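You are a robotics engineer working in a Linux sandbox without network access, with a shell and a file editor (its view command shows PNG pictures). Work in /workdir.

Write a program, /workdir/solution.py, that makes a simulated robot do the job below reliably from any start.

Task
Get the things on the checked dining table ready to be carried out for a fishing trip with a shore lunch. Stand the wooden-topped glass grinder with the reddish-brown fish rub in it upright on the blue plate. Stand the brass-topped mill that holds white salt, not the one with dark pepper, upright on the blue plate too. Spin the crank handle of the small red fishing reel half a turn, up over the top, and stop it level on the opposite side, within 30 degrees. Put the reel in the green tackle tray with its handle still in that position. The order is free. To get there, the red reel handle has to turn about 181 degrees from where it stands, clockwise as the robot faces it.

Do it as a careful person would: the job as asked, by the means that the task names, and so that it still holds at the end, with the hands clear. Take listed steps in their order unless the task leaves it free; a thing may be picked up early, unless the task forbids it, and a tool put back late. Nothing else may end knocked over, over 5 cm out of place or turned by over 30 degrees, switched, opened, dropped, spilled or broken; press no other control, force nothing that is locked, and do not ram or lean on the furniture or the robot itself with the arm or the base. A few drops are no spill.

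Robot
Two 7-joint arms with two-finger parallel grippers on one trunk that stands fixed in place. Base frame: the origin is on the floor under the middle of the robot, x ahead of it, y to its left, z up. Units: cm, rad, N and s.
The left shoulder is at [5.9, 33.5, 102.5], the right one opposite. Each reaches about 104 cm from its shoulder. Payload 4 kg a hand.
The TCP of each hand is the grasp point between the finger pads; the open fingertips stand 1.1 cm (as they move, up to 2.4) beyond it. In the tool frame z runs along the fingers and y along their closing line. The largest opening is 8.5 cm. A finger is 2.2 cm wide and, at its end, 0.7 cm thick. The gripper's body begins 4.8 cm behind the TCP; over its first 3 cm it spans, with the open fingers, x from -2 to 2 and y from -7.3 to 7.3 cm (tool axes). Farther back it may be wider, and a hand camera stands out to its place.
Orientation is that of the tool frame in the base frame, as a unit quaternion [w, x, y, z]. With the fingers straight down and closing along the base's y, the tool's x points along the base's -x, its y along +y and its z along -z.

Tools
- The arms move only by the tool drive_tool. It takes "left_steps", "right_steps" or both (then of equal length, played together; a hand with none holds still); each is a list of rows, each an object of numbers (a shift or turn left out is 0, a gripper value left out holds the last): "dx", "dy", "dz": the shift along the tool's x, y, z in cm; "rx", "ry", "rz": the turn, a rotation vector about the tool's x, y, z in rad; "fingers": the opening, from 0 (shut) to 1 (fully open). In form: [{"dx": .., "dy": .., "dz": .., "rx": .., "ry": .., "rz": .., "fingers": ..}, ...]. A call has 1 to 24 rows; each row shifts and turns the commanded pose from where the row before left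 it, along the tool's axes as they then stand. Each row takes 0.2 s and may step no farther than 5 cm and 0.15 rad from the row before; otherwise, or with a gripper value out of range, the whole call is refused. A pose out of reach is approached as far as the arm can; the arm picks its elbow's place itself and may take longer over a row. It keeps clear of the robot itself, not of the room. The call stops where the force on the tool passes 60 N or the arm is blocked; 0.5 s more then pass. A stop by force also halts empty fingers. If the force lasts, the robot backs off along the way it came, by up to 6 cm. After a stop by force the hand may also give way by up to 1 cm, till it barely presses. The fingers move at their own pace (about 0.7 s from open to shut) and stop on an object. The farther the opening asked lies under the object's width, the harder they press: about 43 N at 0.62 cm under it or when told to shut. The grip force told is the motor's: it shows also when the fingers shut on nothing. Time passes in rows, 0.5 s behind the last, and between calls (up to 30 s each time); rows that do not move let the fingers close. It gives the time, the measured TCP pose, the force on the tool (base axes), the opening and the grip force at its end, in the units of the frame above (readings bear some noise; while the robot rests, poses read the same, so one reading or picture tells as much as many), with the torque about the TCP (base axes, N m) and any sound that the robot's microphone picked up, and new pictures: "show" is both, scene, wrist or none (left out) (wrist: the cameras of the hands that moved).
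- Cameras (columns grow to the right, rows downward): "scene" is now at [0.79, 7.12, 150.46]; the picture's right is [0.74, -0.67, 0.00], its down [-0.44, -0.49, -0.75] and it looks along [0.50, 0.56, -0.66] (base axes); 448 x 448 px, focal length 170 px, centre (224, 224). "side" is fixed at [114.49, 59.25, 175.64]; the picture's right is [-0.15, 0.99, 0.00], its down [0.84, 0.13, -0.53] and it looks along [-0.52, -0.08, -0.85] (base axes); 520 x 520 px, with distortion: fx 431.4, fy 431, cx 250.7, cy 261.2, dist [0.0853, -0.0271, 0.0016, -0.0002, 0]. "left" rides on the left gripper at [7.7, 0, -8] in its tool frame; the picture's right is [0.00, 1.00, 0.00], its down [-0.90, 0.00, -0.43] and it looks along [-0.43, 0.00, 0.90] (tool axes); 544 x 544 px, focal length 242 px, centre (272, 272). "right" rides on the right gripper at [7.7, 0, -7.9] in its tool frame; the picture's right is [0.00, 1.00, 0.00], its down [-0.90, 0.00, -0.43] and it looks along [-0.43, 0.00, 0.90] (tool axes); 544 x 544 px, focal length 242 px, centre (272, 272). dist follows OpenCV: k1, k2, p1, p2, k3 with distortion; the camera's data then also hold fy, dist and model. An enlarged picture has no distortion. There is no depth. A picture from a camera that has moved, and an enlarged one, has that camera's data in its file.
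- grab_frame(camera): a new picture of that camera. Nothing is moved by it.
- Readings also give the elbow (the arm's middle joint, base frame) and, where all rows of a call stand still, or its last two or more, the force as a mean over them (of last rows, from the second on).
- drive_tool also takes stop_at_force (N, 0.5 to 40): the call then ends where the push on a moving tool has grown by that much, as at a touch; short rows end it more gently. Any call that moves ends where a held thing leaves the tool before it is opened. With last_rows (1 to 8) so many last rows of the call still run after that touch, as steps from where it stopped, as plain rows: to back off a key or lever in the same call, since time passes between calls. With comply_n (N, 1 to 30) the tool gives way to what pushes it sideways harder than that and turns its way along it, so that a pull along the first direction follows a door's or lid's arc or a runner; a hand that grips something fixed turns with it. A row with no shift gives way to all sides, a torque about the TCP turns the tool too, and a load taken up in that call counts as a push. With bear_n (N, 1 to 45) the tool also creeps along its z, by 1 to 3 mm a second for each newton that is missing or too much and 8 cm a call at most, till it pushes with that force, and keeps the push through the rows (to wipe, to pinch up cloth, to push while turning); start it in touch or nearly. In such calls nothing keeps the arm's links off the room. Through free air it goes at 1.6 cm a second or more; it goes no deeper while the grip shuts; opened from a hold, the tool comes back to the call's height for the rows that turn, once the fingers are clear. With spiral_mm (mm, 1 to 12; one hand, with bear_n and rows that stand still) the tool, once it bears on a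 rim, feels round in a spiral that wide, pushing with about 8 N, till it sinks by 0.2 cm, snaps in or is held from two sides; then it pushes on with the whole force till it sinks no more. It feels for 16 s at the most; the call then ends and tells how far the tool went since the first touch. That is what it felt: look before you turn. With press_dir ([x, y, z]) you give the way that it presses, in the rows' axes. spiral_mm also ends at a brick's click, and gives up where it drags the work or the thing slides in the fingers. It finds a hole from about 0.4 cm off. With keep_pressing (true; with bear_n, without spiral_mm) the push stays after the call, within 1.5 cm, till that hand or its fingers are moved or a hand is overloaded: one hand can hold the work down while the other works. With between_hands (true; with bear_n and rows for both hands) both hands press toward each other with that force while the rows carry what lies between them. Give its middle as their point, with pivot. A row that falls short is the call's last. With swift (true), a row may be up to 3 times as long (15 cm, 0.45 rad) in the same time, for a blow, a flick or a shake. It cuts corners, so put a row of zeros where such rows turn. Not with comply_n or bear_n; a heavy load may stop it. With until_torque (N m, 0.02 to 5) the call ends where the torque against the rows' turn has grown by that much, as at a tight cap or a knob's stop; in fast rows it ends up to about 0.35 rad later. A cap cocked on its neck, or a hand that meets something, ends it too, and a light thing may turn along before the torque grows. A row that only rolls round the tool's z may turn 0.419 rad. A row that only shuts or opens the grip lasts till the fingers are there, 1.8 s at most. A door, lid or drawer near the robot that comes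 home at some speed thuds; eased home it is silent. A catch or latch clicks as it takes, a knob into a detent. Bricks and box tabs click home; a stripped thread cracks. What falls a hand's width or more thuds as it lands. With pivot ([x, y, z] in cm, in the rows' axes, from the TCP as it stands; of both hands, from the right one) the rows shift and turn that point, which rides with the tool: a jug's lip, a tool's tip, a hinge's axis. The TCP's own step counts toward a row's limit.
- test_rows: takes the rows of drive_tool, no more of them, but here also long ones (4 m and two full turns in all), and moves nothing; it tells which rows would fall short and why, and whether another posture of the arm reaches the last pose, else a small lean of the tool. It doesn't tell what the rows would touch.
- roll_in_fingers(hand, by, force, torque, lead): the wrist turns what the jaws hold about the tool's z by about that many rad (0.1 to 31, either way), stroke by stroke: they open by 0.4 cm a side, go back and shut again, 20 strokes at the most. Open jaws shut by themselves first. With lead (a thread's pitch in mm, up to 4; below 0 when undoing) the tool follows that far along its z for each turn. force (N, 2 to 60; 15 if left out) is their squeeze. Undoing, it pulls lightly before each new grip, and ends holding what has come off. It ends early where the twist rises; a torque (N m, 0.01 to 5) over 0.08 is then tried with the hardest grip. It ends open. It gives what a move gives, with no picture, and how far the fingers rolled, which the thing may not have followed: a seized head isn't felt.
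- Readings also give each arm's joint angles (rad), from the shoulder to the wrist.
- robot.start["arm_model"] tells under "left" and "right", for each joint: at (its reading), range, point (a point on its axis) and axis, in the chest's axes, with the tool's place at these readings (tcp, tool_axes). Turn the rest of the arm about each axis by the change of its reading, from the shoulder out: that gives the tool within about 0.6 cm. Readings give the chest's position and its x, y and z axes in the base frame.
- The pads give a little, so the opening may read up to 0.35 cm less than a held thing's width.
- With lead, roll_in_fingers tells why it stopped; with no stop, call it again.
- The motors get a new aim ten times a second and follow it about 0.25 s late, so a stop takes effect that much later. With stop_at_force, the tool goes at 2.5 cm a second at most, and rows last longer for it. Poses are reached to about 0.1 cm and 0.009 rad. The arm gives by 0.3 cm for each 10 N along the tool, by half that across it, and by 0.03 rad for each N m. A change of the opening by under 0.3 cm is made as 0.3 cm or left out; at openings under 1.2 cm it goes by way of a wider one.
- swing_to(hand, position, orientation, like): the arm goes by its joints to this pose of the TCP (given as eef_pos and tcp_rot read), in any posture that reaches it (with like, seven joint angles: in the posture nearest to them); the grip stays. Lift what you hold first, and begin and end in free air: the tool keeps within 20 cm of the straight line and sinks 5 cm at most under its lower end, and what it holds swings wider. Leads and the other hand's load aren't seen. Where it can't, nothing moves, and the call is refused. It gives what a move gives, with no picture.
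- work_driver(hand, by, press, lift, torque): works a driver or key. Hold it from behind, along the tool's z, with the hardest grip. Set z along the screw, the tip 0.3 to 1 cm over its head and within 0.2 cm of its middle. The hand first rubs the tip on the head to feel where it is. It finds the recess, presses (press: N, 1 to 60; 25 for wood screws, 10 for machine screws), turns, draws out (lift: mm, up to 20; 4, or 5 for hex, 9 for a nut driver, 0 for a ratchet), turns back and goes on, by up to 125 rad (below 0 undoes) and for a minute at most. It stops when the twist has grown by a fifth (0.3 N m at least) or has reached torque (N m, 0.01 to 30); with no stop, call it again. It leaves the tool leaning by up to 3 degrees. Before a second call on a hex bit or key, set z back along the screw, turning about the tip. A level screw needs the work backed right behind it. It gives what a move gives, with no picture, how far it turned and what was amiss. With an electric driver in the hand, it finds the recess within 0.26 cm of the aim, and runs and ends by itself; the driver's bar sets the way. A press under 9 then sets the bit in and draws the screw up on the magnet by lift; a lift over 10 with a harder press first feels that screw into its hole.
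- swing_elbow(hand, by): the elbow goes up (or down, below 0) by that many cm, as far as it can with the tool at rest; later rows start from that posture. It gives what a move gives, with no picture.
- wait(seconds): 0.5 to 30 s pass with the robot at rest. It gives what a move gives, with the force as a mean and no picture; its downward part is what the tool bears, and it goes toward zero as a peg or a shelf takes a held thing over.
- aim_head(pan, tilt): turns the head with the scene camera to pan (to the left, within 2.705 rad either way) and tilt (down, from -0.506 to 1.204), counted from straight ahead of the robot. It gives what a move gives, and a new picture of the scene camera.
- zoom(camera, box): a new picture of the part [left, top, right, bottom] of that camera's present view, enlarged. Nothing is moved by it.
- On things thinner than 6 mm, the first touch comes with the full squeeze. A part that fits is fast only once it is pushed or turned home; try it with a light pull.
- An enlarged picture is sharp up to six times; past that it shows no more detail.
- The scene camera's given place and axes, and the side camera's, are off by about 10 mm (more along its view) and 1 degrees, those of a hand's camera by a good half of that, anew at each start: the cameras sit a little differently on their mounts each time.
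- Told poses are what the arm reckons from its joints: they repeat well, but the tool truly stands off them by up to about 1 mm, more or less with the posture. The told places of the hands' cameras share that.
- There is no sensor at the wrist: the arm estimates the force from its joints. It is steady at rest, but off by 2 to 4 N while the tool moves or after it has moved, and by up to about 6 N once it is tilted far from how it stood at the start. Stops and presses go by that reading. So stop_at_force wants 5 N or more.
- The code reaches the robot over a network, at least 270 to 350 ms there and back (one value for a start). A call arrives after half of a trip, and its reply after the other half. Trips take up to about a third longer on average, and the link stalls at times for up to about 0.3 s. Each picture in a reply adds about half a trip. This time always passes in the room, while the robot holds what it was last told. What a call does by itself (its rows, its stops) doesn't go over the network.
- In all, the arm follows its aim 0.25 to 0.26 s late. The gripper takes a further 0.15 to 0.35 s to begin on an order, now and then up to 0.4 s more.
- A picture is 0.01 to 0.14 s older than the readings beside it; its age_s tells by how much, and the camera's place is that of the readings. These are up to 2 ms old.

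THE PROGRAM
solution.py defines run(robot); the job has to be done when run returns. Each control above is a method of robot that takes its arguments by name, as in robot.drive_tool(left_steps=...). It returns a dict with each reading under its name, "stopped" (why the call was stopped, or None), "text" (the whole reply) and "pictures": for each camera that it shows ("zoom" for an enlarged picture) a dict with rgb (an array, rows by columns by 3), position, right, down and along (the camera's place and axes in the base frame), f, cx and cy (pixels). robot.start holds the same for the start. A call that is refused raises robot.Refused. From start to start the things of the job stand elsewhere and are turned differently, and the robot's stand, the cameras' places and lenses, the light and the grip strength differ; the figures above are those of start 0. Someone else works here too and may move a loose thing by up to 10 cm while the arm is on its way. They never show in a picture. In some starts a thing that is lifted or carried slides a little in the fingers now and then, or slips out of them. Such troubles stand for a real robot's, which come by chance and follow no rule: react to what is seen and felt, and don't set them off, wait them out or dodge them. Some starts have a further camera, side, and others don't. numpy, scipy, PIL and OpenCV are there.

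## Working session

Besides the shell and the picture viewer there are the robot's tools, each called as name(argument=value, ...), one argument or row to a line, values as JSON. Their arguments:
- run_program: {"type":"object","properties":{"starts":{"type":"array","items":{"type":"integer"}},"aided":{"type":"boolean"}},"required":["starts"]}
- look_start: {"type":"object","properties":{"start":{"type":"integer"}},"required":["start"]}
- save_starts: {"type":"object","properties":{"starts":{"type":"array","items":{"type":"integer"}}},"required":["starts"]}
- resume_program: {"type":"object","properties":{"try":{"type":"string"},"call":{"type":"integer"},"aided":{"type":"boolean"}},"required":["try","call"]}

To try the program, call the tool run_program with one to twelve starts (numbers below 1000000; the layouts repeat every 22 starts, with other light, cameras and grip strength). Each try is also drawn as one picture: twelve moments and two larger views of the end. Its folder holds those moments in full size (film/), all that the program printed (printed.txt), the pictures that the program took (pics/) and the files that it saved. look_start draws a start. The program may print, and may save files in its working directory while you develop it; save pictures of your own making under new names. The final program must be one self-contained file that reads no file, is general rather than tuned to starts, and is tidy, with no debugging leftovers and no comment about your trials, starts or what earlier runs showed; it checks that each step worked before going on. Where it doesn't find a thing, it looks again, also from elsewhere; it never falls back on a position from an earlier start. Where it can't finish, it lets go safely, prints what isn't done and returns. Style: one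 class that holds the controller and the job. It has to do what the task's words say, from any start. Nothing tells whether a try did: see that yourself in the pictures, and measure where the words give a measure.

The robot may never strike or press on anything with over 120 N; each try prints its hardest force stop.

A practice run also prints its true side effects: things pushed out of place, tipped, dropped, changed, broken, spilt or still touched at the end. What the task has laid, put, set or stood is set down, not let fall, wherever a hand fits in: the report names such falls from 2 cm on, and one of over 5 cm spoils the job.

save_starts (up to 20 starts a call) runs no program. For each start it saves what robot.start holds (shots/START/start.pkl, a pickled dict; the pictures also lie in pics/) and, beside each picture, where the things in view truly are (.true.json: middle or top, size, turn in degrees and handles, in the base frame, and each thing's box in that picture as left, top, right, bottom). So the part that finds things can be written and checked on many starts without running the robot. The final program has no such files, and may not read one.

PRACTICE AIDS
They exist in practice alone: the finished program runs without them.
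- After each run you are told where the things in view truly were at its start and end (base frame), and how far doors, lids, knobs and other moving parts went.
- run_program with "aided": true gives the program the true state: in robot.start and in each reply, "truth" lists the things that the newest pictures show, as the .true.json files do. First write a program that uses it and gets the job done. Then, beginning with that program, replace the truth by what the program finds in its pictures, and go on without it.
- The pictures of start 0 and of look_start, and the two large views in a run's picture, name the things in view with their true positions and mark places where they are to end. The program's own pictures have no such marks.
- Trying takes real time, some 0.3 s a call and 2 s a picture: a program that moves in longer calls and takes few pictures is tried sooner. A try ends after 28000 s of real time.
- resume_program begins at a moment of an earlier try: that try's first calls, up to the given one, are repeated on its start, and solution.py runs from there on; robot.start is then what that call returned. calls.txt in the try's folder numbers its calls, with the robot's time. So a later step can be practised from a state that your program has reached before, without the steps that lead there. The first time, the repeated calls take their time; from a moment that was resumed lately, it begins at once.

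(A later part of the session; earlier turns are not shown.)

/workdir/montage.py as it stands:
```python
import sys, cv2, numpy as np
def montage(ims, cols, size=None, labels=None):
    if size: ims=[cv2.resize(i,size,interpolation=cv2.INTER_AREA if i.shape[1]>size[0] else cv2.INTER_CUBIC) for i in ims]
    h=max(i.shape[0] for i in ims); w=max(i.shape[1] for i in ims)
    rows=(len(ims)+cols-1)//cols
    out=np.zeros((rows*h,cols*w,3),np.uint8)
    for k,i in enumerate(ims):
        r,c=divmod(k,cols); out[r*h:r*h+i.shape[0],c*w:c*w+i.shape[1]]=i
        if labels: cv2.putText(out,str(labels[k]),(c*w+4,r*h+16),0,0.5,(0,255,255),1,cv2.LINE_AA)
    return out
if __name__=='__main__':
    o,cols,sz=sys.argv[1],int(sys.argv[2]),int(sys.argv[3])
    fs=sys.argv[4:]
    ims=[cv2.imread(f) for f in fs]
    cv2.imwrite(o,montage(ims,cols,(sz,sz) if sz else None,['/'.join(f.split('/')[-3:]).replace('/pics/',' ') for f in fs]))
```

```bash
cd /workdir && cat src/d_job.py
```

```text
# ---------------------------------------------------------------- the job

class ShoreLunchJob:
    """Surveys the table with the hand cameras, then does each step and checks it by sight."""

    def __init__(self, robot):
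        self.robot = robot
        self.reading = robot.start
        self.direction = 0.8 * robot.start["head pan, tilt"][0]
        self.mounts = self.cloth = self.crank_goal = self.load = None
        self.things = {}
        self.clutter = np.zeros((0, 3))

    # ------------------------------------------------------------ moving

    def call(self, control, **arguments):
        try:
            reply = getattr(self.robot, control)(**arguments)
        except self.robot.Refused as refusal:
            raise Trouble(f"{control} was refused: {refusal}") from refusal
        if "left_eef_pos" in reply:
            self.reading = reply
        return reply

    def tool(self, hand):
        w, x, y, z = self.reading[f"{hand}_tcp_rot"]
        return np.array(self.reading[f"{hand}_eef_pos"], float), Rotation.from_quat([x, y, z, w]).as_matrix()

    def gap(self, hand):
        return self.reading[f"{hand}_finger_gap"]

    def rows(self, hand, poses):
        steps = [compose(inverse(a), b) for a, b in zip([self.tool(hand)] + poses, poses)]
        return [dict(zip(("dx", "dy", "dz", "rx", "ry", "rz"), map(float, (*shift, *turn_of(rotation)))))
                for shift, rotation in steps]

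    def drive(self, hand, route, pace, opening=None, **options):
        """Follow the route. Returns why the robot stopped early, if it did."""
        rows = self.rows(hand, trace(self.tool(hand), route, *pace))
        if opening is not None:
            rows[0]["fingers"] = opening / FULL_OPENING
        for first in range(0, len(rows), 24):
            stopped = self.call("drive_tool", **{f"{hand}_steps": rows[first:first + 24]}, **options)["stopped"]
            if stopped:
                return stopped
        return None

    def move(self, hand, route, pace=BRISK, **options):
        """Follow the route and insist on getting to its end."""
        stopped = self.drive(hand, route, pace, **options)
        shift, rotation = compose(inverse(self.tool(hand)), route[-1])
        if stopped or np.linalg.norm(shift) > 1.5 or np.linalg.norm(turn_of(rotation)) > 0.08:
            raise Trouble(f"the {hand} hand didn't get there ({stopped or 'out of reach'})")

    def reaches(self, hand, route):
        poses = trace(self.tool(hand), route, 400, 1.5)
        return "fall short" not in self.call("test_rows", **{f"{hand}_steps": self.rows(hand, poses)[:24]})["text"]

    def set_fingers(self, hand, opening):
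        self.call("drive_tool", **{f"{hand}_steps": [{"fingers": min(opening / FULL_OPENING, 1.0)}]})

    def park(self, hand):
        """Raise the empty hand and bring the arm out of the way, into its usual posture."""
        position, rotation = self.tool(hand)
        if position[2] < USUAL_TABLE_HEIGHT + 20:
            self.drive(hand, [backed((position, rotation), np.clip(USUAL_TABLE_HEIGHT + 20 - position[2], 0, 9))], CAREFUL)
        self.drive(hand, [raised(hand, self.tool(hand), USUAL_TABLE_HEIGHT + 34)], BRISK, opening=FULL_OPENING)
        position, rotation = survey_poses(hand, self.direction)[0]
        azimuth = heading_of(position - WRIST_TO_TCP * rotation[:, 2] - SHOULDERS[hand])
        x, y, z, w = Rotation.from_matrix(rotation).as_quat()
        try:
            self.call("swing_to", hand=hand, position=position.tolist(), orientation=[float(v) for v in (w, x, y, z)],
                      like=[float(-azimuth if hand == "left" else azimuth), 0.4, 0.0, 1.6, 0.0, 0.3, 0.0])
        except Trouble:
            self.drive(hand, [(position, rotation)], BRISK)

    def clear(self, working=None):
        """Park each arm but the working one, unless it is parked."""
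        for hand in HANDS:
            if hand != working and np.linalg.norm(self.tool(hand)[0] - survey_poses(hand, self.direction)[0][0]) > 2:
                self.park(hand)

    # ------------------------------------------------------------ looking

    def picture(self, hand):
        picture = self.call("grab_frame", camera=hand)["pictures"][hand]
        return make_view(hand, picture, self.tool(hand), self.gap(hand))

    def prepare(self, view):
        remount(view, self.mounts[view.camera])
        mark_hand(view)
        mark_colours(view, self.cloth)
        return view

    def look(self, hand):
        return self.prepare(self.picture(hand))

    def survey(self, aside):
        """Look over the table with both hands, turned aside by that much, and find everything on it anew."""
        views = []
        for hand in HANDS:
            self.clear()
            for pose in survey_poses(hand, self.direction + aside)[::-1]:
                self.drive(hand, [pose], BRISK)
                views.append(self.picture(hand))
        if self.mounts is None:
            self.mounts, self.cloth = calibrate(views)
        views = [self.prepare(view) for view in views]
        found = find_all(views, self.cloth)
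        self.things = {f"other {k}": thing for k, thing in enumerate(found)}
        for kind in SEARCHES:
            ratings = {name: filling_rating(views, thing, found) if kind in ("mill", "grinder") else thing.quality
                       for name, thing in self.things.items() if thing.kind == kind}
            if ratings and max(ratings.values()) > 0:
                self.things[kind] = self.things.pop(max(ratings, key=ratings.get))
        grid = plane_grid((-40, -130), (135, 135), 0.5, self.cloth.z)
        heights = ndimage.grey_opening(carve_heights(views, self.cloth, grid, found), 3)[::2, ::2]
        stands = [placed(thing.pose, lathe((3, -0.3), (5.5, -0.3))) for thing in found if lowest(thing) > self.cloth.z + 1]
        self.clutter = np.concatenate([grid[::2, ::2][heights >= z] + z * UP for z in np.arange(1.5, 26)] + stands)

    def others(self, name):
        return [thing for key, thing in self.things.items() if key != name]

    def scene(self, without):
        """What the hand has to keep clear of while it handles the thing of that name."""
        points = [placed(thing.pose, SOLIDS[thing.kind]) for thing in self.others(without)]
        nowhere = np.zeros((1, 3))
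        return SimpleNamespace(table_z=self.cloth.z, known=cKDTree(np.concatenate(points + [nowhere])),
                               clutter=cKDTree(np.r_[self.clutter, nowhere]))

    def track(self, name, views, leeway=1.5):
        """Fit the thing to new views; it has to be about where it was believed to be."""
        before = self.things[name]
        thing = refine(views, before, level_freedoms(before), self.others(name), 0.6)
        self.log("track", name, before, thing, views)
        if thing.quality < 0.8 * SEARCHES[thing.kind][4] or apart(thing.pose[0], before.pose[0]) > leeway:
            raise Trouble(f"the {name} isn't where it was expected")
        self.things[name] = thing
        return thing

    def log(self, *what):
        pass

    # ------------------------------------------------------------ where things go

    def spots_in(self, container, name, hand):
        """Costs and poses for the thing on the plate or in the tray, beside what is there already."""
        base = self.things[container]
        floor = base.pose[0] + FLOOR_HEIGHTS[container] * UP
        yaws = [turn(angle * UP) for angle in np.radians(range(0, 360, 12))]
        if container == "tray":
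            spots = [(0.1 * np.linalg.norm(offset), (floor + base.pose[1] @ offset, yaw))
                     for offset, yaw in product(box((-5, -2.5, 0, 2.5, 5), (-2, 0, 2), (0,)), yaws)]
            margins = [np.min(TRAY_HALF_INSIDE - np.abs(placed(compose(inverse(base.pose), pose), SOLIDS["reel"])[:, :2]))
                       for _, pose in spots]
            return [(cost + 3 * np.exp(-margin), pose) for (cost, pose), margin in zip(spots, margins) if margin > 0.7]
        radii = {"grinder": 2.4, "mill": 3.5}
        outward = heading_of(floor - SHOULDERS[hand])
        there = [other for other in self.others(name) if other.kind in radii and holds(base, other.pose[0])]
        spots = []
        for angle in np.radians(range(-180, 180, 15)):
            point = floor + (PLATE_FLAT_RADIUS - 0.7 - radii[name]) * level(outward + angle)
            room = min((apart(point, other.pose[0]) - radii[other.kind] - radii[name] for other in there), default=None)
            if room is None and abs(angle) < 0.6:
                spots += [(3 * angle ** 2, (point, yaw)) for yaw in yaws]
            elif room is not None and room > 0.5:
                spots += [(6 * np.exp(-room / 0.6), (point, yaw)) for yaw in yaws]
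        return spots

    def free_spots(self, name, hand):
        """Costs and poses for the thing on bare cloth, with room all round and within easy reach.

        A thing that lies on its side may also be laid there as it is, turned so that it can be righted.
        """
        thing, scene = self.things[name], self.scene(name)
        points = plane_grid((-40, -130), (135, 135), 3.0, self.cloth.z).reshape(-1, 3)
        points = points[on_cloth(self.cloth, points, -0.4)]
        room = np.minimum(scene.known.query(points)[0], scene.clutter.query(points)[0])
        costs = ((np.linalg.norm((points - SHOULDERS[hand])[:, :2], axis=1) - 62) / 8) ** 2 + 40 * np.exp(-room / 4)
        costs += 0.02 * np.linalg.norm(points - thing.pose[0], axis=1)
        for other in self.others(name):
            costs[[other.kind in FLOOR_HEIGHTS and apart(other.pose[0], point) < 14 for point in points]] = np.inf
        spots = []
        for k, angle in product([k for k in np.argsort(costs)[:6] if room[k] > 7], np.radians(range(0, 360, 20))):
            askew = abs(np.cos(angle - heading_of(points[k] - SHOULDERS[hand])))
            spots.append((costs[k] + askew, (points[k], turn(angle * UP))))
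            if not upright(thing):
                lying = turn((angle + np.pi / 2 - heading_of(thing.pose[1][:, 1])) * UP) @ thing.pose[1]
                rise = -lowest(changed(thing, pose=(np.zeros(3), lying)))
                spots.append((costs[k] + 8 + 8 * askew, (points[k] + rise * UP, lying)))
        return [spot for spot in spots if np.isfinite(spot[0])]

    def spots(self, name, destination, hand):
        return self.free_spots(name, hand) if destination is None else self.spots_in(destination, name, hand)

    # ------------------------------------------------------------ picking and placing

    def plan_transfer(self, name, destination):
        """Choose the hand and the grasp with which the thing can be both taken and set down; None if there are none."""
        thing, scene, grasps = self.things[name], self.scene(name), grasps_of(self.things[name])
        options = []
        for hand in HANDS:
            costs = np.array([grasp.cost for grasp in grasps])
            for opening in {grasp.opening for grasp in grasps}:
                alike = [k for k, grasp in enumerate(grasps) if grasp.opening == opening]
                costs[alike] += visit_costs(scene, hand, [grasps[k].pose for k in alike], opening, HOVER)
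            spots = self.spots(name, destination, hand)
            for k in np.argsort(costs)[:min(90, np.isfinite(costs).sum())]:
                grip = compose(inverse(grasps[k].pose), thing.pose)
                options += [changed(grasps[k], cost=costs[k] + cost, hand=hand, grip=grip, put=put)
                            for cost, put in put_options(scene, hand, grip, grasps[k].width, spots)[:1]]
        for plan in sorted(options, key=lambda option: option.cost)[:25]:
            route = carry_route(scene, plan.hand, lifted(plan.pose), shifted(plan.put, 1.5 * UP), thing, plan.grip, plan.width)
            if route is not None:
                self.clear(plan.hand)
                way_in = travel_route(scene, plan.hand, self.tool(plan.hand), backed(plan.pose, HOVER))
                if self.reaches(plan.hand, way_in + [plan.pose] + route + [plan.put, backed(plan.put, HOVER)]):
                    return plan
        return None

    def pick(self, name, plan):
        """Go in on the thing, correcting by sight, and grip it."""
        hand, scene = plan.hand, self.scene(name)
        self.move(hand, travel_route(scene, hand, self.tool(hand), backed(plan.pose, HOVER)), opening=plan.opening)
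        for distance in (4.5, 0.0):
            thing = self.track(name, [self.look(hand)])
            grasp = compose(thing.pose, inverse(plan.grip))
            self.move(hand, [backed(grasp, distance + 3), backed(grasp, distance)], CAREFUL, stop_at_force=12)
        self.track(name, [self.look(hand)], leeway=1.0)
        self.set_fingers(hand, 0)
        if abs(self.gap(hand) - plan.width) > 0.7:
            raise Trouble(f"the fingers didn't close on the {name}")
        view = self.look(hand)
        seen = refine([view], thing, [sliding(axis) for axis in np.eye(3)], self.others(name), 0.4)
        grip = compose(inverse(view.tool), thing.pose)
        self.load = SimpleNamespace(name=name, hand=hand, grip=(grip[0] * [1, 0, 1] + plan.grip[0] * [0, 1, 0], grip[1]),
                                    seen=compose(inverse(view.tool), seen.pose), quality=seen.quality, slid=0.0)

    def load_has_slid(self, view):
        """See how the held thing sits in the fingers now, and tell whether that has changed."""
        load, (_, axes) = self.load, view.tool
        before = changed(self.things[load.name], pose=compose(view.tool, load.seen))
        windows = cut_windows([view], before, [], 1.5)
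        fit = max((sliding(UP)(before, -drop) for drop in np.arange(0, 6, 0.5)), key=lambda trial: agreement(windows, trial))
        fit = refine([view], fit, [sliding(UP)], reach=0.25)
        if fit.quality < load.quality - 0.2:
            fit = refine([view], fit, [sliding(UP), sliding(np.cross(UP, axes[:, 1])), spinning(axes[:, 1], inverse(load.seen)[0])])
        self.log("load", load.name, before, fit, [view])
        if self.gap(load.hand) < 2.5 or fit.quality < 0.25:
            raise Trouble(f"the {load.name} has slipped from the fingers")
        seen = compose(inverse(view.tool), fit.pose)
        shift, rotation = compose(inverse(load.seen), seen)
        slid = np.linalg.norm(shift) > 0.6 or np.linalg.norm(turn_of(rotation)) > 0.15
        if slid:
            load.grip, load.seen, load.quality = compose(load.grip, (shift, rotation)), seen, fit.quality
            load.slid += np.linalg.norm(shift)
        self.things[load.name] = changed(before, pose=compose(view.tool, load.grip))
        return slid

    def container_has_moved(self, name, view, insist):
        """Check the plate or the tray, if enough of it is in view, and take what stands in it along."""
        before, others = self.things[name], self.others(name)
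        if not insist and sample(view, view.open, parts_of(before)[0][1][None]).mean() < 0.3:
            return False
        unmoved = quality(cut_windows([view], before, others, 2.5), before)
        fit = refine([view], before, level_freedoms(before), others, 0.6)
        self.log("container", name, before, fit, [view], unmoved)
        if fit.quality < SEARCHES[before.kind][4]:
            found = find_kind([view], self.cloth, before.kind, others, near=before.pose[0])
            if not found and insist:
                raise Trouble(f"the {name} isn't where it was expected")
            fit = found[0] if found else changed(before, quality=unmoved)
        if fit.quality < unmoved + 0.15 or apart(fit.pose[0], before.pose[0]) < 0.8:
            return False
        for key, thing in self.things.items():
            if key == name or holds(before, thing.pose[0]):
                self.things[key] = changed(thing, pose=compose(compose(fit.pose, inverse(before.pose)), thing.pose))
        return True

    def plan_delivery(self, destination):
        """The tool pose for setting the load down, and the small steps that lead to just over it."""
        name, hand, grip = self.load.name, self.load.hand, self.load.grip
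        scene, here, width = self.scene(name), self.tool(hand), self.gap(hand)
        options = put_options(scene, hand, grip, width, self.spots(name, destination, hand))
        options.sort(key=lambda option: option[0] + 0.3 * np.linalg.norm(turn_of(option[1][1] @ here[1].T)))
        for _, put in options[:12]:
            route = carry_route(scene, hand, here, shifted(put, 1.5 * UP), self.things[name], grip, width)
            if route is not None and self.reaches(hand, route + [put, backed(put, HOVER)]):
                return put, trace(here, route[:-1], 0.9, 0.08)
        raise Trouble(f"there is no way to set the {name} down")

    def deliver(self, destination):
        """Carry the load low and in short legs, watching how it sits, and set it down.

        A load that has slid far is set down early, on bare cloth, to be gripped afresh.
        """
        load = self.load
        self.move(load.hand, [lifted(self.tool(load.hand))], CAREFUL)
        put, ahead = None, []
        for _ in range(80):
            view = self.look(load.hand)
            changes = self.load_has_slid(view)
            if destination is not None and put is not None:
                changes |= self.container_has_moved(destination, view, insist=not ahead)
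            scene = self.scene(load.name)
            room = room_below(scene, view.tool, self.things[load.name], load.grip)
            over_cloth = floor_under(view.tool[0], 0, self.others(load.name)) == 0 and room > 1.0
            if load.slid > 1.5 and over_cloth:
                return self.set_down(lowered(scene, view.tool, self.things[load.name], load.grip))
            if changes or put is None:
                put, ahead = self.plan_delivery(destination)
            elif not ahead:
                return self.set_down(put)
            count = 1 + sum(np.cumsum([apart(a[0], b[0]) for a, b in zip(ahead, ahead[1:])]) < min(room + 1.8, 7))
            self.move(load.hand, ahead[:count], CAREFUL)
            ahead = ahead[count:]
        raise Trouble(f"the {load.name} doesn't get to its place")

    def set_down(self, put):
        """Lower the load until it bears, let go, draw back and see that it stands."""
        name, hand, grip = self.load.name, self.load.hand, self.load.grip
        height = self.tool(hand)[0][2] - put[0][2]
        if height < 1.3 or not self.drive(hand, [shifted(put, height * UP), shifted(put, 1.2 * UP)], (0.5, 0.05), stop_at_force=7):
            stopped = self.drive(hand, [shifted(put, -1.5 * UP)], CREEPING, stop_at_force=6)
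            self.log("down", name, stopped, self.tool(hand)[0][2] - put[0][2])
        self.things[name] = changed(self.things[name], pose=compose(put, grip))
        self.set_fingers(hand, self.gap(hand) + RELEASE)
        self.load = None
        self.move(hand, [backed(self.tool(hand), HOVER)], CAREFUL)
        self.track(name, [self.look(hand)], leeway=2.5)

    def transfer(self, name, destination):
        """Bring the thing towards the plate, the tray or (None) a free spot. Returns False if no way is found."""
        plan = self.plan_transfer(name, destination)
        self.log("plan", name, destination, plan)
        if plan is not None:
            self.pick(name, plan)
            self.deliver(destination)
        return plan is not None

    # ------------------------------------------------------------ the crank

    def plan_cranking(self):
        reel, scene = self.things["reel"], self.scene("reel")
        plans = [plan for hand in HANDS if upright(reel) for plan in stroke_plans(scene, hand, reel, self.crank_goal)]
        for plan in sorted(plans, key=lambda option: option.cost)[:25]:
            poses = [knob_grasp(reel, crank, lean, plan.pitch, plan.side)
                     for crank, lean in product(np.linspace(reel.crank, self.crank_goal, 3), plan.leans)]
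            self.clear(plan.hand)
            way_in = travel_route(scene, plan.hand, self.tool(plan.hand), backed(poses[1], KNOB_HOVER))
            if plan.cost < 8 and self.reaches(plan.hand, way_in + poses):
                return plan
        return None

    def turn_crank(self):
        """Pinch the knob and roll the hand round the crank's axis, stroke by stroke. Returns False if there is no room."""
        plan = self.plan_cranking()
        self.log("crank plan", plan)
        if plan is None:
            return False
        hand, (first, last) = plan.hand, plan.leans

        def at(lean, crank=None):
            reel = self.things["reel"]
            return knob_grasp(reel, reel.crank if crank is None else crank, lean, plan.pitch, plan.side)

        self.move(hand, travel_route(self.scene("reel"), hand, self.tool(hand), backed(at(last), HOVER)), opening=KNOB_OPENING)
        self.track("reel", [self.look(hand)])
        self.move(hand, [backed(at(last), KNOB_HOVER)], CAREFUL)
        for _ in range(10):
            views = [self.look(hand)]
            self.move(hand, [backed(at(lean), KNOB_HOVER) for lean in np.linspace(last, first, 5)[1:]])
            views.append(self.look(hand))
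            reel = find_crank(views, self.track("reel", views), self.others("reel"), sides=(0,))
            self.log("crank", "reel", reel)
            if reel.knob_quality < 0.15:
                raise Trouble("the knob isn't to be seen")
            self.things["reel"] = reel
            remaining = self.crank_goal - reel.crank
            if abs(remaining) < 0.17:
                most_upright = at(np.clip(0, first, last))
                self.move(hand, [backed(most_upright, KNOB_HOVER), backed(most_upright, HOVER)], CAREFUL)
                return True
            stroke = remaining / max(np.ceil(abs(remaining) / (last - first) - 0.15), 1)
            start = (first + last - stroke) / 2
            self.move(hand, [backed(at(start), KNOB_HOVER), backed(at(start), 2.5)], CAREFUL)
            self.move(hand, [at(start)], CAREFUL, stop_at_force=10)
            self.set_fingers(hand, KNOB_WIDTH - 0.45)
            self.log("knob", self.gap(hand), self.reading[f"{hand}_grip_force"])
            if self.gap(hand) > KNOB_WIDTH + 0.5:
                raise Trouble("the fingers closed on more than the knob")
            self.move(hand, [at(start + part, reel.crank + part) for part in np.linspace(0, stroke, 13)[1:]], CAREFUL)
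            self.log("stroke", stroke, self.reading[f"{hand}_force"])
            self.set_fingers(hand, KNOB_OPENING)
            self.things["reel"] = changed(reel, crank=reel.crank + stroke)
            self.move(hand, [backed(self.tool(hand), KNOB_HOVER)], CAREFUL)
        raise Trouble("the crank doesn't follow")

    # ------------------------------------------------------------ the steps

    def rests_in(self, name, container):
        if name not in self.things or container not in self.things:
            return False
        base, foot = self.things[container], self.things[name].pose[0]
        return upright(self.things[name]) and holds(base, foot) and abs(foot[2] - base.pose[0][2] - FLOOR_HEIGHTS[container]) < 0.5

    def cranked(self):
        return "reel" in self.things and abs(self.things["reel"].crank - self.crank_goal) < 0.3

    def undone(self):
        checks = {"the grinder isn't on the plate": self.rests_in("grinder", "plate"),
                  "the salt mill isn't on the plate": self.rests_in("mill", "plate"),
                  "the reel's handle isn't turned": self.cranked(),
                  "the reel isn't in the tray": self.rests_in("reel", "tray")}
        return [text for text, done in checks.items() if not done]

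    def bring(self, name, container):
        """Bring the thing into its container, by way of a free spot if no grasp serves both ends."""
        for _ in range(5):
            if name not in self.things or container not in self.things or self.rests_in(name, container):
                return
            if not (self.transfer(name, container) or self.transfer(name, None)):
                return

    def work(self):
        self.bring("grinder", "plate")
        self.bring("mill", "plate")
        for _ in range(5):
            if "reel" not in self.things or self.cranked() or not (self.turn_crank() or self.transfer("reel", None)):
                break
        if self.cranked():
            self.bring("reel", "tray")

    def still_holding(self):
        if self.load is not None:
            self.set_fingers(self.load.hand, 0)
        return self.load is not None and self.gap(self.load.hand) > 2.5

    def let_go(self):
        """Set down whatever a hand still holds, and open the fingers."""
        if self.still_holding():
            try:
                self.deliver(None)
            except Trouble as trouble:
                print(f"Setting it down on the spot, since {trouble}.")
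        if self.still_holding():
            tool = self.tool(self.load.hand)
            self.drive(self.load.hand, [shifted(tool, (self.cloth.z + 3 - tool[0][2]) * UP)], CREEPING, stop_at_force=6)
        self.load = None
        for hand in HANDS:
            if self.gap(hand) < FULL_OPENING - 0.3:
                self.set_fingers(hand, max(self.gap(hand) + RELEASE, KNOB_OPENING))

    def run(self):
        for aside in (0.0, 0.0, 0.15, -0.15) * 2:
            try:
                self.let_go()
                self.survey(aside)
                if self.crank_goal is None and "reel" in self.things:
                    self.crank_goal = np.pi if np.cos(self.things["reel"].crank) > 0 else 0.0
                self.log("survey")
                if not self.undone():
                    break
                self.work()
            except Trouble as trouble:
                print(f"Looking anew, since {trouble}.")
        self.let_go()
        self.clear()
        print("Not done: " + "; ".join(self.undone()) + "." if self.undone() else "All is done.")


def run(robot):
    ShoreLunchJob(robot).run()
```

```bash
cd /workdir && cat src/e_dev.py; cat test_surv.py; cat dbg4.py; cat show.py; cat edit.py; ls runs/017_start31 | head -100
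```

```text
# ---------------------------------------------------------------- development only
import pickle, time as _time, builtins
_LOG = open('log.txt', 'w')
def note(*a): builtins.print(*a, file=_LOG, flush=True)
def print(*a): note(*a); builtins.print(' '.join(map(str, a))[:130])
class DevJob(ShoreLunchJob):
    truth = {}
    n = 0
    NAMES={'plate':'enamel plate','tray':'sorting tray','mill':'brass salt mill','grinder':'spice grinder','reel':'casting reel'}
    def call(self, control, **a):
        reply = super().call(control, **a)
        self.n += 1
        for t in reply.get('truth') or []: self.truth[t['name']] = t
        if reply.get('stopped') and 'as much as was asked' not in reply['stopped']: note('  #%d stopped:' % self.n, str(reply['stopped'])[:150])
        if 'fall short' in reply['text'] or 'out of reach' in reply['text']:
            note('  #%d' % self.n, [l[:130] for l in reply['text'].split('\n') if 'fall short' in l or 'out of reach' in l])
        return reply
    def err(self, name, t):
        s = '%s q %.2f' % (np.round(t.pose[0], 1), t.quality)
        if t.kind in ('reel','tray'): s += ' yaw %.0f' % np.degrees(heading_of(t.pose[1][:, 1]) - np.pi / 2)
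        if not upright(t): s += ' TIPPED'
        if t.crank is not None: s += ' crank %.0f kq %.2f' % (np.degrees(t.crank), t.knob_quality)
        T = self.truth.get(self.NAMES.get(name))
        if T:
            s += ' ERR %s' % np.round(t.pose[0] - np.r_[T['centre'][:2], T['foot_top_z'][0]], 2)
            if name == 'reel' and 'red reel handle' in self.truth: s += ' true %.0f' % (self.truth['red reel handle'].get('now') - 89)
        return s
    def keep(self, tag, views, *more):
        slim = [SimpleNamespace(**{k: v for k, v in vars(view).items() if k not in ('tint', 'colours', 'open', 'rgb')}, jpg=cv2.imencode('.png', view.rgb)[1]) for view in views]
        pickle.dump((slim, self.cloth, dict(self.things), dict(self.truth), *more), open('%03d_%s.pkl' % (self.n, tag), 'wb'))
    def prepare(self, view):
        self.recent = (getattr(self, 'recent', []) + [view])[-14:]
        return super().prepare(view)
    def log(self, what, *a):
        head = '#%d %.0fs %s' % (self.n, self.reading['time'], what)
        if what == 'track':
            note(head, a[0], self.err(a[0], a[2]), 'moved %.2f' % apart(a[1].pose[0], a[2].pose[0])); self.keep('track_' + a[0], a[3], a[1], a[2])
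        elif what == 'crank':
            note(head, self.err(a[0], a[1]))
        elif what == 'load':
            tool = a[3][0].tool; d = np.linalg.norm(a[2].pose[0] - a[1].pose[0])
            if d > 0.55 or a[2].quality < 0.35:
                (print if d > 0.6 else note)(head, a[0], 'shift %s turn %s' % (np.round((a[2].pose[0] - a[1].pose[0]), 1), np.round(np.degrees(turn_of(a[2].pose[1] @ a[1].pose[1].T) @ tool[1]))), 'gap %.2f' % a[3][0].gap, self.err(a[0], a[2]))
            self.keep('load_' + a[0], a[3], a[1], a[2])
        elif what == 'container':
            if a[2].quality < 0.45 or apart(a[1].pose[0], a[2].pose[0]) > 0.6: note(head, a[0], self.err(a[0], a[2]), 'unmoved %.2f moved %.2f' % (a[4], apart(a[1].pose[0], a[2].pose[0])))
        elif what == 'survey':
            note(head, 'clutter', len(self.clutter))
            for n, t in self.things.items():
                if not n.startswith('other') or t.kind not in ('mill', 'grinder'): note('     ', n, self.err(n, t))
            missing = [k for k in SEARCHES if k not in self.things]
            if missing: print(head, 'MISSING', missing)
            self.keep('survey', self.recent, self.clutter, self.mounts)
        elif what == 'plan' and a[2] is not None:
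            p = a[2]; d = lambda P: '%s tilt %.0f head %.0f' % (np.round(P[0], 1), np.degrees(np.arccos(-P[1][2, 2])), np.degrees(heading_of(P[1][:, 2])))
            note(head, a[0], a[1], p.hand, 'cost %.1f w %.1f' % (p.cost, p.width), d(p.pose), '->', d(p.put))
        elif what == 'crank plan' and a[0] is not None:
            p = a[0]; note(head, p.hand, 'cost %.1f pitch %.0f side %d' % (p.cost, np.degrees(p.pitch), p.side), np.round(np.degrees(p.leans)))
        else:
            note(head, *[np.round(x, 2) if isinstance(x, (float, np.ndarray)) else str(x)[:20] for x in a])


def run(robot):
    job = DevJob(robot)
    if robot.start["time"] > 5: job.crank_goal = np.pi; job.direction = 0.75 if robot.start["head pan, tilt"][0] > 0.5 else 0.0
    job.run()
import sys,glob,time
from multiprocessing import Pool
from show import *
NAMES={'plate':['enamel plate'],'tray':['sorting tray'],'mill':['brass salt mill','brass pepper mill'],'grinder':['spice grinder','salt grinder','pepper grinder'],'reel':['casting reel']}
def one(f):
    V,cloth,things,truth=unpack(f)[:4]
    t0=time.time(); found=find_all(V,cloth); s=f[5:]+' %.0fs '%(time.time()-t0)
    for kind in SEARCHES:
        c=[t for t in found if t.kind==kind]
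        R=[filling_rating(V,t,found) if kind in('mill','grinder') else t.quality for t in c]
        if not c or max(R)<=0: s+=' | %s MISSING'%kind; continue
        t=c[int(np.argmax(R))]; T=truth[NAMES[kind][0]]
        e=apart(placed(t.pose,3.3*UP),T['centre'])
        s+=' | %s%d e%.1f q%.2f'%(kind[0],len(c),e,t.quality)+(' BAD' if e>0.8 else '')
        if kind in('mill','grinder'): s+=' r%.2f/%.2f'%(max(R),sorted(R+[-1])[-2])
        if kind=='reel': s+=' c%.0f/%.0f%s'%(np.degrees(t.crank),truth['red reel handle']['now']-89,'' if upright(t) else ' TIPPED')
    return s
if __name__=='__main__':
    with Pool(2) as p:
        for s in p.imap(one,sys.argv[1:]): print(s,flush=True)
import sys
from show import *
NAMES=DevJob.NAMES
for f,kind in [a.split(':') for a in sys.argv[1:]]:
    V,cloth,things,truth=unpack(f)[:4]
    T=truth[NAMES[kind]]; p=np.r_[T['centre'][:2],cloth.z]
    height, radius, least, yaws, good = SEARCHES[kind]
    pk=colour_peaks(V,cloth,SHAPES[kind][0][0],height,radius,0.02,near=p)
    def val(least):
        return any(apart(q,p)<4 for q in colour_peaks(V,cloth,SHAPES[kind][0][0],height,radius,least,near=p))
    lv=max([l for l in np.arange(0.02,0.8,0.02) if val(l)],default=0)
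    ch=views_of(V,p+height*UP)
    t=thing_at(kind,p,np.radians(T['yaw']))
    oth=[o for o in things.values() if o.kind!=kind]
    print(f,kind,p,'peak',round(lv,2),'on_cloth',on_cloth(cloth,p,0.6),'views',len(ch),'q alone %.2f'%refine(ch,t,level_freedoms(t),[],0.5).quality,'q others %.2f'%refine(ch,t,level_freedoms(t),oth,0.5).quality)
import sys,pickle,glob
from solution import *
from montage import montage
def unpack(f):
    d=pickle.load(open(f,'rb')); V=d[0]
    for v in V: v.rgb=cv2.imdecode(v.jpg,1); mark_hand(v); mark_colours(v,d[1])
    return d
def overlay(v,things,cols=((0,255,255),(0,255,0))):
    im=v.rgb[...,::-1].copy()
    for t,c in zip(things,cols):
        for _,P in parts_of(t):
            cv2.polylines(im,[cv2.convexHull(np.round(np.clip(project(v,P),-3000,3000)*16).astype(np.int32))],True,c,1,cv2.LINE_AA,4)
    return im
if __name__=='__main__':
    ims=[];lab=[]
    for f in sys.argv[3:]:
        d=unpack(f)
        for v in d[0]: ims.append(overlay(v,d[4:6] if 'survey' not in f else [])); lab.append(f[5:])
    s=int(sys.argv[2]); cv2.imwrite('v/d.png',montage(ims,int(sys.argv[1]),(s,s),lab))
def sub(path,*pairs):
    s=open(path).read()
    for a,b in pairs:
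        assert a in s,(path,a); s=s.replace(a,b)
    open(path,'w').write(s)
032_survey.pkl
035_track_grinder.pkl
037_track_grinder.pkl
039_track_grinder.pkl
043_load_grinder.pkl
046_load_grinder.pkl
048_load_grinder.pkl
050_load_grinder.pkl
052_load_grinder.pkl
054_load_grinder.pkl
056_load_grinder.pkl
058_load_grinder.pkl
060_load_grinder.pkl
062_load_grinder.pkl
067_track_grinder.pkl
070_track_mill.pkl
072_track_mill.pkl
074_track_mill.pkl
078_load_mill.pkl
081_load_mill.pkl
083_load_mill.pkl
085_load_mill.pkl
087_load_mill.pkl
089_load_mill.pkl
091_load_mill.pkl
093_load_mill.pkl
095_load_mill.pkl
097_load_mill.pkl
099_load_mill.pkl
101_load_mill.pkl
103_load_mill.pkl
108_track_mill.pkl
114_track_reel.pkl
116_track_reel.pkl
148_survey.pkl
151_track_reel.pkl
153_track_reel.pkl
155_track_reel.pkl
159_load_reel.pkl
162_load_reel.pkl
164_load_reel.pkl
166_load_reel.pkl
171_track_reel.pkl
177_track_reel.pkl
181_track_reel.pkl
190_track_reel.pkl
199_track_reel.pkl
208_track_reel.pkl
217_track_reel.pkl
226_track_reel.pkl
233_track_reel.pkl
235_track_reel.pkl
237_track_reel.pkl
241_load_reel.pkl
244_load_reel.pkl
246_load_reel.pkl
248_load_reel.pkl
250_load_reel.pkl
252_load_reel.pkl
254_load_reel.pkl
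256_load_reel.pkl
258_load_reel.pkl
263_track_reel.pkl
297_survey.pkl
329_survey.pkl
359_survey.pkl
387_survey.pkl
417_survey.pkl
449_survey.pkl
calls.txt
film
film.png
log.txt
pics
printed.txt
solution.py
```

```bash
cd /workdir && cat runs/017_start31/log.txt | cut -c1-170; for s in 19 23 26 40; do echo == $s; grep -B3 -A1 "expected" runs/017_start$s/log.txt | cut -c1-170; done
```

```text
#32 55s survey clutter 4824
      mill [92.  31.1 77.9] q 0.60 ERR [ 0.23 -0.18 -0.11]
      grinder [72.  14.2 76. ] q 0.76 ERR [ 0.1  -0.08 -0.04]
      plate [69.5 50.  76. ] q 0.60 ERR [ 0.02  0.05 -0.04]
      tray [ 84.5 -35.6  76. ] q 0.92 yaw -200 ERR [ 0.   -0.04 -0.04]
      reel [ 85.4 -16.6  76. ] q 0.70 yaw -230 crank -6 kq 0.47 ERR [ 0.01 -0.02 -0.04] true -0
#33 55s plan grinder plate left cost 0.2 w 4.8 [71.8 14.4 82.1] tilt 57 head -40 -> [73.3 50.8 82.6] tilt 57 head 32
#35 78s track grinder [72.  14.3 76. ] q 0.85 ERR [ 0.14 -0.04 -0.04] moved 0.05
#37 82s track grinder [72.1 14.3 76. ] q 0.84 ERR [ 0.17 -0.04 -0.04] moved 0.04
#39 85s track grinder [72.  14.2 76. ] q 0.85 ERR [ 0.14 -0.12 -0.04] moved 0.08
#64 118s down grinder stopped in row 11 (l 0.0
#67 122s track grinder [73.5 50.8 76.5] q 0.83 ERR [ 0.16 -0.11 -0.04] moved 0.19
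#68 122s plan mill plate left cost 4.5 w 6.9 [91.8 31.1 82. ] tilt 57 head 10 -> [66.3 50.  80.5] tilt 57 head -14
#70 128s track mill [92.  31.3 77.9] q 0.63 ERR [ 0.23 -0.03 -0.11] moved 0.15
#72 132s track mill [92.  31.2 77.9] q 0.53 ERR [ 0.23 -0.14 -0.11] moved 0.11
#74 135s track mill [91.8 31.2 77.9] q 0.55 ERR [ 0.04 -0.14 -0.11] moved 0.19
#105 172s down mill stopped in row 10 (l -0.06
#108 175s track mill [66.6 50.  76.5] q 0.80 ERR [ 0.24 -0.02 -0.04] moved 0.11
#108 175s crank plan None
#112 185s plan reel None right cost 3.4 w 4.6 [ 85.2 -16.7  80.4] tilt 18 head 18 -> [64.8 -7.  80.4] tilt 18 head 8
#114 190s track reel [ 85.5 -16.6  76. ] q 0.75 yaw -229 crank -6 kq 0.59 ERR [ 0.08 -0.02 -0.04] true -0 moved 0.08
#116 194s track reel [ 84.3 -16.2  76. ] q 0.16 yaw -261 crank -6 kq -0.00 ERR [ 5.52  2.13 -0.04] true -12 moved 1.25
Looking anew, since the reel isn't where it was expected.
#148 245s survey clutter 5061
      mill [66.6 50.  76.5] q 0.79 ERR [ 0.19  0.   -0.04]
      grinder [73.4 50.8 76.5] q 0.77 ERR [ 0.11 -0.15 -0.04]
      plate [69.6 49.9 76. ] q 0.60 ERR [ 0.06  0.01 -0.04]
      tray [ 84.5 -35.6  76. ] q 0.92 yaw -200 ERR [ 0.04  0.05 -0.04]
      reel [ 78.8 -18.4  76. ] q 0.72 yaw -241 crank -16 kq 0.50 ERR [ 0.04 -0.11 -0.04] true -12
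#148 245s crank plan None
#149 245s plan reel None right cost 1.7 w 4.6 [ 78.7 -18.5  80.5] tilt 17 head 29 -> [64.8 -7.1 80.5] tilt 17 head 30
#151 269s track reel [ 78.8 -18.3  76. ] q 0.74 yaw -242 crank -16 kq 0.71 ERR [ 0.01 -0.03 -0.04] true -12 moved 0.08
#153 273s track reel [ 78.8 -18.3  76. ] q 0.80 yaw -242 crank -16 kq 0.73 ERR [ 0.01 -0.03 -0.04] true -12 moved 0.00
#155 276s track reel [ 78.9 -18.3  76. ] q 0.66 yaw -242 crank -16 kq 0.69 ERR [ 0.08 -0.03 -0.04] true -12 moved 0.08
#168 295s down reel stopped in row 9 (ri -0.0
#171 299s track reel [65. -7. 76.] q 0.74 yaw -241 crank -16 kq 0.70 ERR [ 0.04  0.   -0.04] true -13 moved 0.04
#175 307s crank plan left cost 2.4 pitch 0 side -1 [18. 66.]
#177 314s track reel [65.2 -7.  76. ] q 0.69 yaw -238 crank -16 kq 0.28 ERR [ 0.15  0.04 -0.04] true -13 moved 0.12
#181 320s track reel [65.1 -7.  76. ] q 0.68 yaw -241 crank -16 kq 0.48 ERR [ 0.11  0.04 -0.04] true -13 moved 0.04
#181 320s crank [65.1 -7.  76. ] q 0.69 yaw -239 crank -7 kq 0.55 ERR [ 0.11  0.04 -0.04] true -13
#184 327s knob 1.47 18.0
#185 330s stroke 0.82 [-1.2, 0.4, -3.4]
#190 336s track reel [65.3 -6.9 76. ] q 0.64 yaw -241 crank 40 kq 0.64 ERR [ 0.16 -0.02 -0.04] true 31 moved 0.15
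#190 336s crank [65.3 -6.9 76. ] q 0.64 yaw -241 crank 40 kq 0.62 ERR [ 0.16 -0.02 -0.04] true 31
#193 343s knob 1.44 18.1
#194 347s stroke 0.82 [-1.1, -0.3, 2.9]
#199 353s track reel [65.3 -7.  76. ] q 0.61 yaw -242 crank 86 kq 0.56 ERR [ 0.2  -0.14 -0.04] true 72 moved 0.12
#199 353s crank [65.3 -7.  76. ] q 0.64 yaw -238 crank 75 kq 0.50 ERR [ 0.2  -0.06 -0.04] true 72
#202 360s knob 1.44 18.0
#203 363s stroke 0.61 [0.4, -1.0, -1.2]
#208 369s track reel [65.5 -7.  76. ] q 0.72 yaw -236 crank 110 kq 0.34 ERR [ 0.19  0.   -0.04] true 106 moved 0.19
#208 369s crank [65.5 -7.  76. ] q 0.71 yaw -235 crank 101 kq 0.54 ERR [ 0.15 -0.04 -0.04] true 106
#211 376s knob 1.44 18.2
#212 379s stroke 0.69 [0.3, -0.7, -2.0]
#217 385s track reel [65.6 -7.  76. ] q 0.73 yaw -234 crank 141 kq 0.66 ERR [ 0.2   0.06 -0.04] true 146 moved 0.15
#217 385s crank [65.6 -6.9 76. ] q 0.74 yaw -233 crank 137 kq 0.65 ERR [ 0.24  0.18 -0.04] true 146
#220 392s knob 1.47 18.2
#221 396s stroke 0.76 [-0.6, -0.7, 0.0]
#226 402s track reel [65.6 -7.  76. ] q 0.69 yaw -234 crank 180 kq 0.57 ERR [ 0.16  0.1  -0.04] true 186 moved 0.11
#226 402s crank [65.6 -7.  76. ] q 0.69 yaw -234 crank 177 kq 0.60 ERR [ 0.16  0.1  -0.04] true 186
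#231 417s plan reel tray right cost 1.4 w 4.6 [65.4 -7.1 80.5] tilt 17 head 36 -> [ 82.  -34.6  80.9] tilt 17 head -18
#233 422s track reel [65.5 -7.1 76. ] q 0.75 yaw -235 crank 177 kq 0.59 ERR [ 0.09 -0.01 -0.04] true 186 moved 0.14
#235 426s track reel [65.5 -7.1 76. ] q 0.82 yaw -235 crank 177 kq 0.60 ERR [ 0.09 -0.01 -0.04] true 186 moved 0.00
#237 429s track reel [65.5 -7.1 76. ] q 0.69 yaw -235 crank 177 kq 0.61 ERR [ 0.13 -0.01 -0.04] true 186 moved 0.04
#260 461s down reel stopped in row 11 (r 0.02
#263 464s track reel [ 82.2 -34.9  76.4] q 0.78 yaw 84 crank 177 kq 0.62 ERR [ 0.09 -0.15 -0.04] true 187 moved 0.15
#297 518s survey clutter 4738
      mill [66.5 49.9 76.5] q 0.79 ERR [ 0.13 -0.06 -0.04]
      grinder [73.4 50.8 76.5] q 0.75 ERR [ 0.11 -0.15 -0.04]
      plate [69.6 50.  76. ] q 0.63 ERR [ 0.06  0.07 -0.04]
      tray [ 84.5 -35.6  76. ] q 0.78 yaw -200 ERR [-0.01  0.01 -0.04]
#297 518s survey MISSING ['reel']
#329 579s survey clutter 5232
      mill [66.6 50.  76.5] q 0.80 ERR [ 0.16  0.03 -0.04]
      grinder [73.3 50.8 76.5] q 0.77 ERR [ 0.01 -0.12 -0.04]
      plate [69.5 50.  76. ] q 0.59 ERR [ 0.    0.06 -0.04]
      tray [ 84.5 -35.7  76. ] q 0.74 yaw -200 ERR [-0.04 -0.06 -0.04]
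#329 579s survey MISSING ['reel']
#359 636s survey clutter 5057
      mill [66.6 50.  76.5] q 0.78 ERR [ 0.16  0.   -0.04]
      grinder [73.4 50.8 76.5] q 0.78 ERR [ 0.08 -0.15 -0.04]
      plate [69.6 50.  76. ] q 0.59 ERR [ 0.08  0.05 -0.04]
      tray [ 84.5 -35.7  76. ] q 0.73 yaw -200 ERR [-0.04 -0.06 -0.04]
#359 636s survey MISSING ['reel']
#387 696s survey clutter 5091
      mill [66.6 50.  76.5] q 0.78 ERR [ 0.16  0.   -0.04]
      grinder [73.4 50.8 76.5] q 0.77 ERR [ 0.08 -0.15 -0.04]
      plate [69.6 49.9 76. ] q 0.60 ERR [ 0.06  0.01 -0.04]
      tray [ 84.5 -35.6  76. ] q 0.74 yaw -200 ERR [ 0.04 -0.02 -0.04]
#387 696s survey MISSING ['reel']
#417 759s survey clutter 4877
      mill [66.6 50.  76.5] q 0.79 ERR [ 0.16 -0.03 -0.04]
      grinder [73.4 50.8 76.5] q 0.75 ERR [ 0.08 -0.12 -0.04]
      plate [69.5 50.  76. ] q 0.63 ERR [ 0.03  0.11 -0.04]
      tray [ 84.5 -35.6  76. ] q 0.76 yaw -200 ERR [ 0.04  0.05 -0.04]
#417 759s survey MISSING ['reel']
#449 819s survey clutter 5191
      mill [66.6 50.  76.5] q 0.80 ERR [ 0.16  0.03 -0.04]
      grinder [73.3 50.8 76.5] q 0.77 ERR [ 0.01 -0.15 -0.04]
      plate [69.5 50.  76. ] q 0.62 ERR [-0.03  0.1  -0.04]
      tray [ 84.5 -35.6  76. ] q 0.75 yaw -200 ERR [ 0.04 -0.02 -0.04]
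#449 819s survey MISSING ['reel']
Not done: the reel's handle isn't turned; the reel isn't in the tray.
== 19
#125 212s knob 0.91 0.0
#126 216s stroke 1.01 [0.2, 0.8, 3.3]
#131 222s track reel [ 61.7 -27.2  76. ] q 0.16 yaw -162 crank 64 kq 0.19 ERR [-1.31  5.07 -0.01] true -8 moved 1.13
Looking anew, since the reel isn't where it was expected.
#163 276s survey clutter 4146
== 23
#135 236s plan reel None right cost 6.1 w 4.6 [ 88.7 -14.7  80.4] tilt 27 head 25 -> [64.7 -0.9 80.4] tilt 27 head -20
#137 240s track reel [ 89.  -14.5  76. ] q 0.83 yaw -16 crank -3 kq 0.65 ERR [ 0.11  0.01 -0.03] true -0 moved 0.05
#139 244s track reel [ 89.9 -13.9  76. ] q -0.00 yaw -16 crank -3 kq 0.00 ERR [-7.79  1.61 -0.03] true -20 moved 1.08
Looking anew, since the reel isn't where it was expected.
#171 295s survey clutter 4489
== 26
#155 269s plan reel tray left cost 2.6 w 4.6 [52.  60.4 80.4] tilt 17 head 57 -> [80.7 60.1 80.8] tilt 17 head 18
#157 274s track reel [52.1 60.5 75.9] q 0.81 yaw -214 crank 176 kq 0.65 ERR [-0.04  0.03 -0.08] true 185 moved 0.11
#159 278s track reel [52.7 61.2 75.9] q 0.00 yaw -227 crank 176 kq -0.00 ERR [-4.66  4.81 -0.08] true 195 moved 0.95
Looking anew, since the reel isn't where it was expected.
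#191 331s survey clutter 5088
== 40
#156 277s plan reel tray right cost 2.3 w 5.5 [60.3 -4.1 82.3] tilt 40 head 91 -> [ 86.2 -42.9  82.7] tilt 40 head 24
#158 284s track reel [60. -2. 76.] q 0.77 yaw -268 crank 180 kq 0.67 ERR [-0.16 -0.06 -0.04] true 186 moved 0.26
#160 288s track reel [61.4 -2.2 76. ] q 0.03 yaw -257 crank 180 kq 0.00 ERR [-2.31  5.52 -0.04] true 192 moved 1.37
Looking anew, since the reel isn't where it was expected.
#192 339s survey clutter 4114
```

```bash
cd /workdir && python show.py 5 330 runs/017_start31/297_survey.pkl runs/017_start31/263_track_reel.pkl
```

```text
(no output)
```

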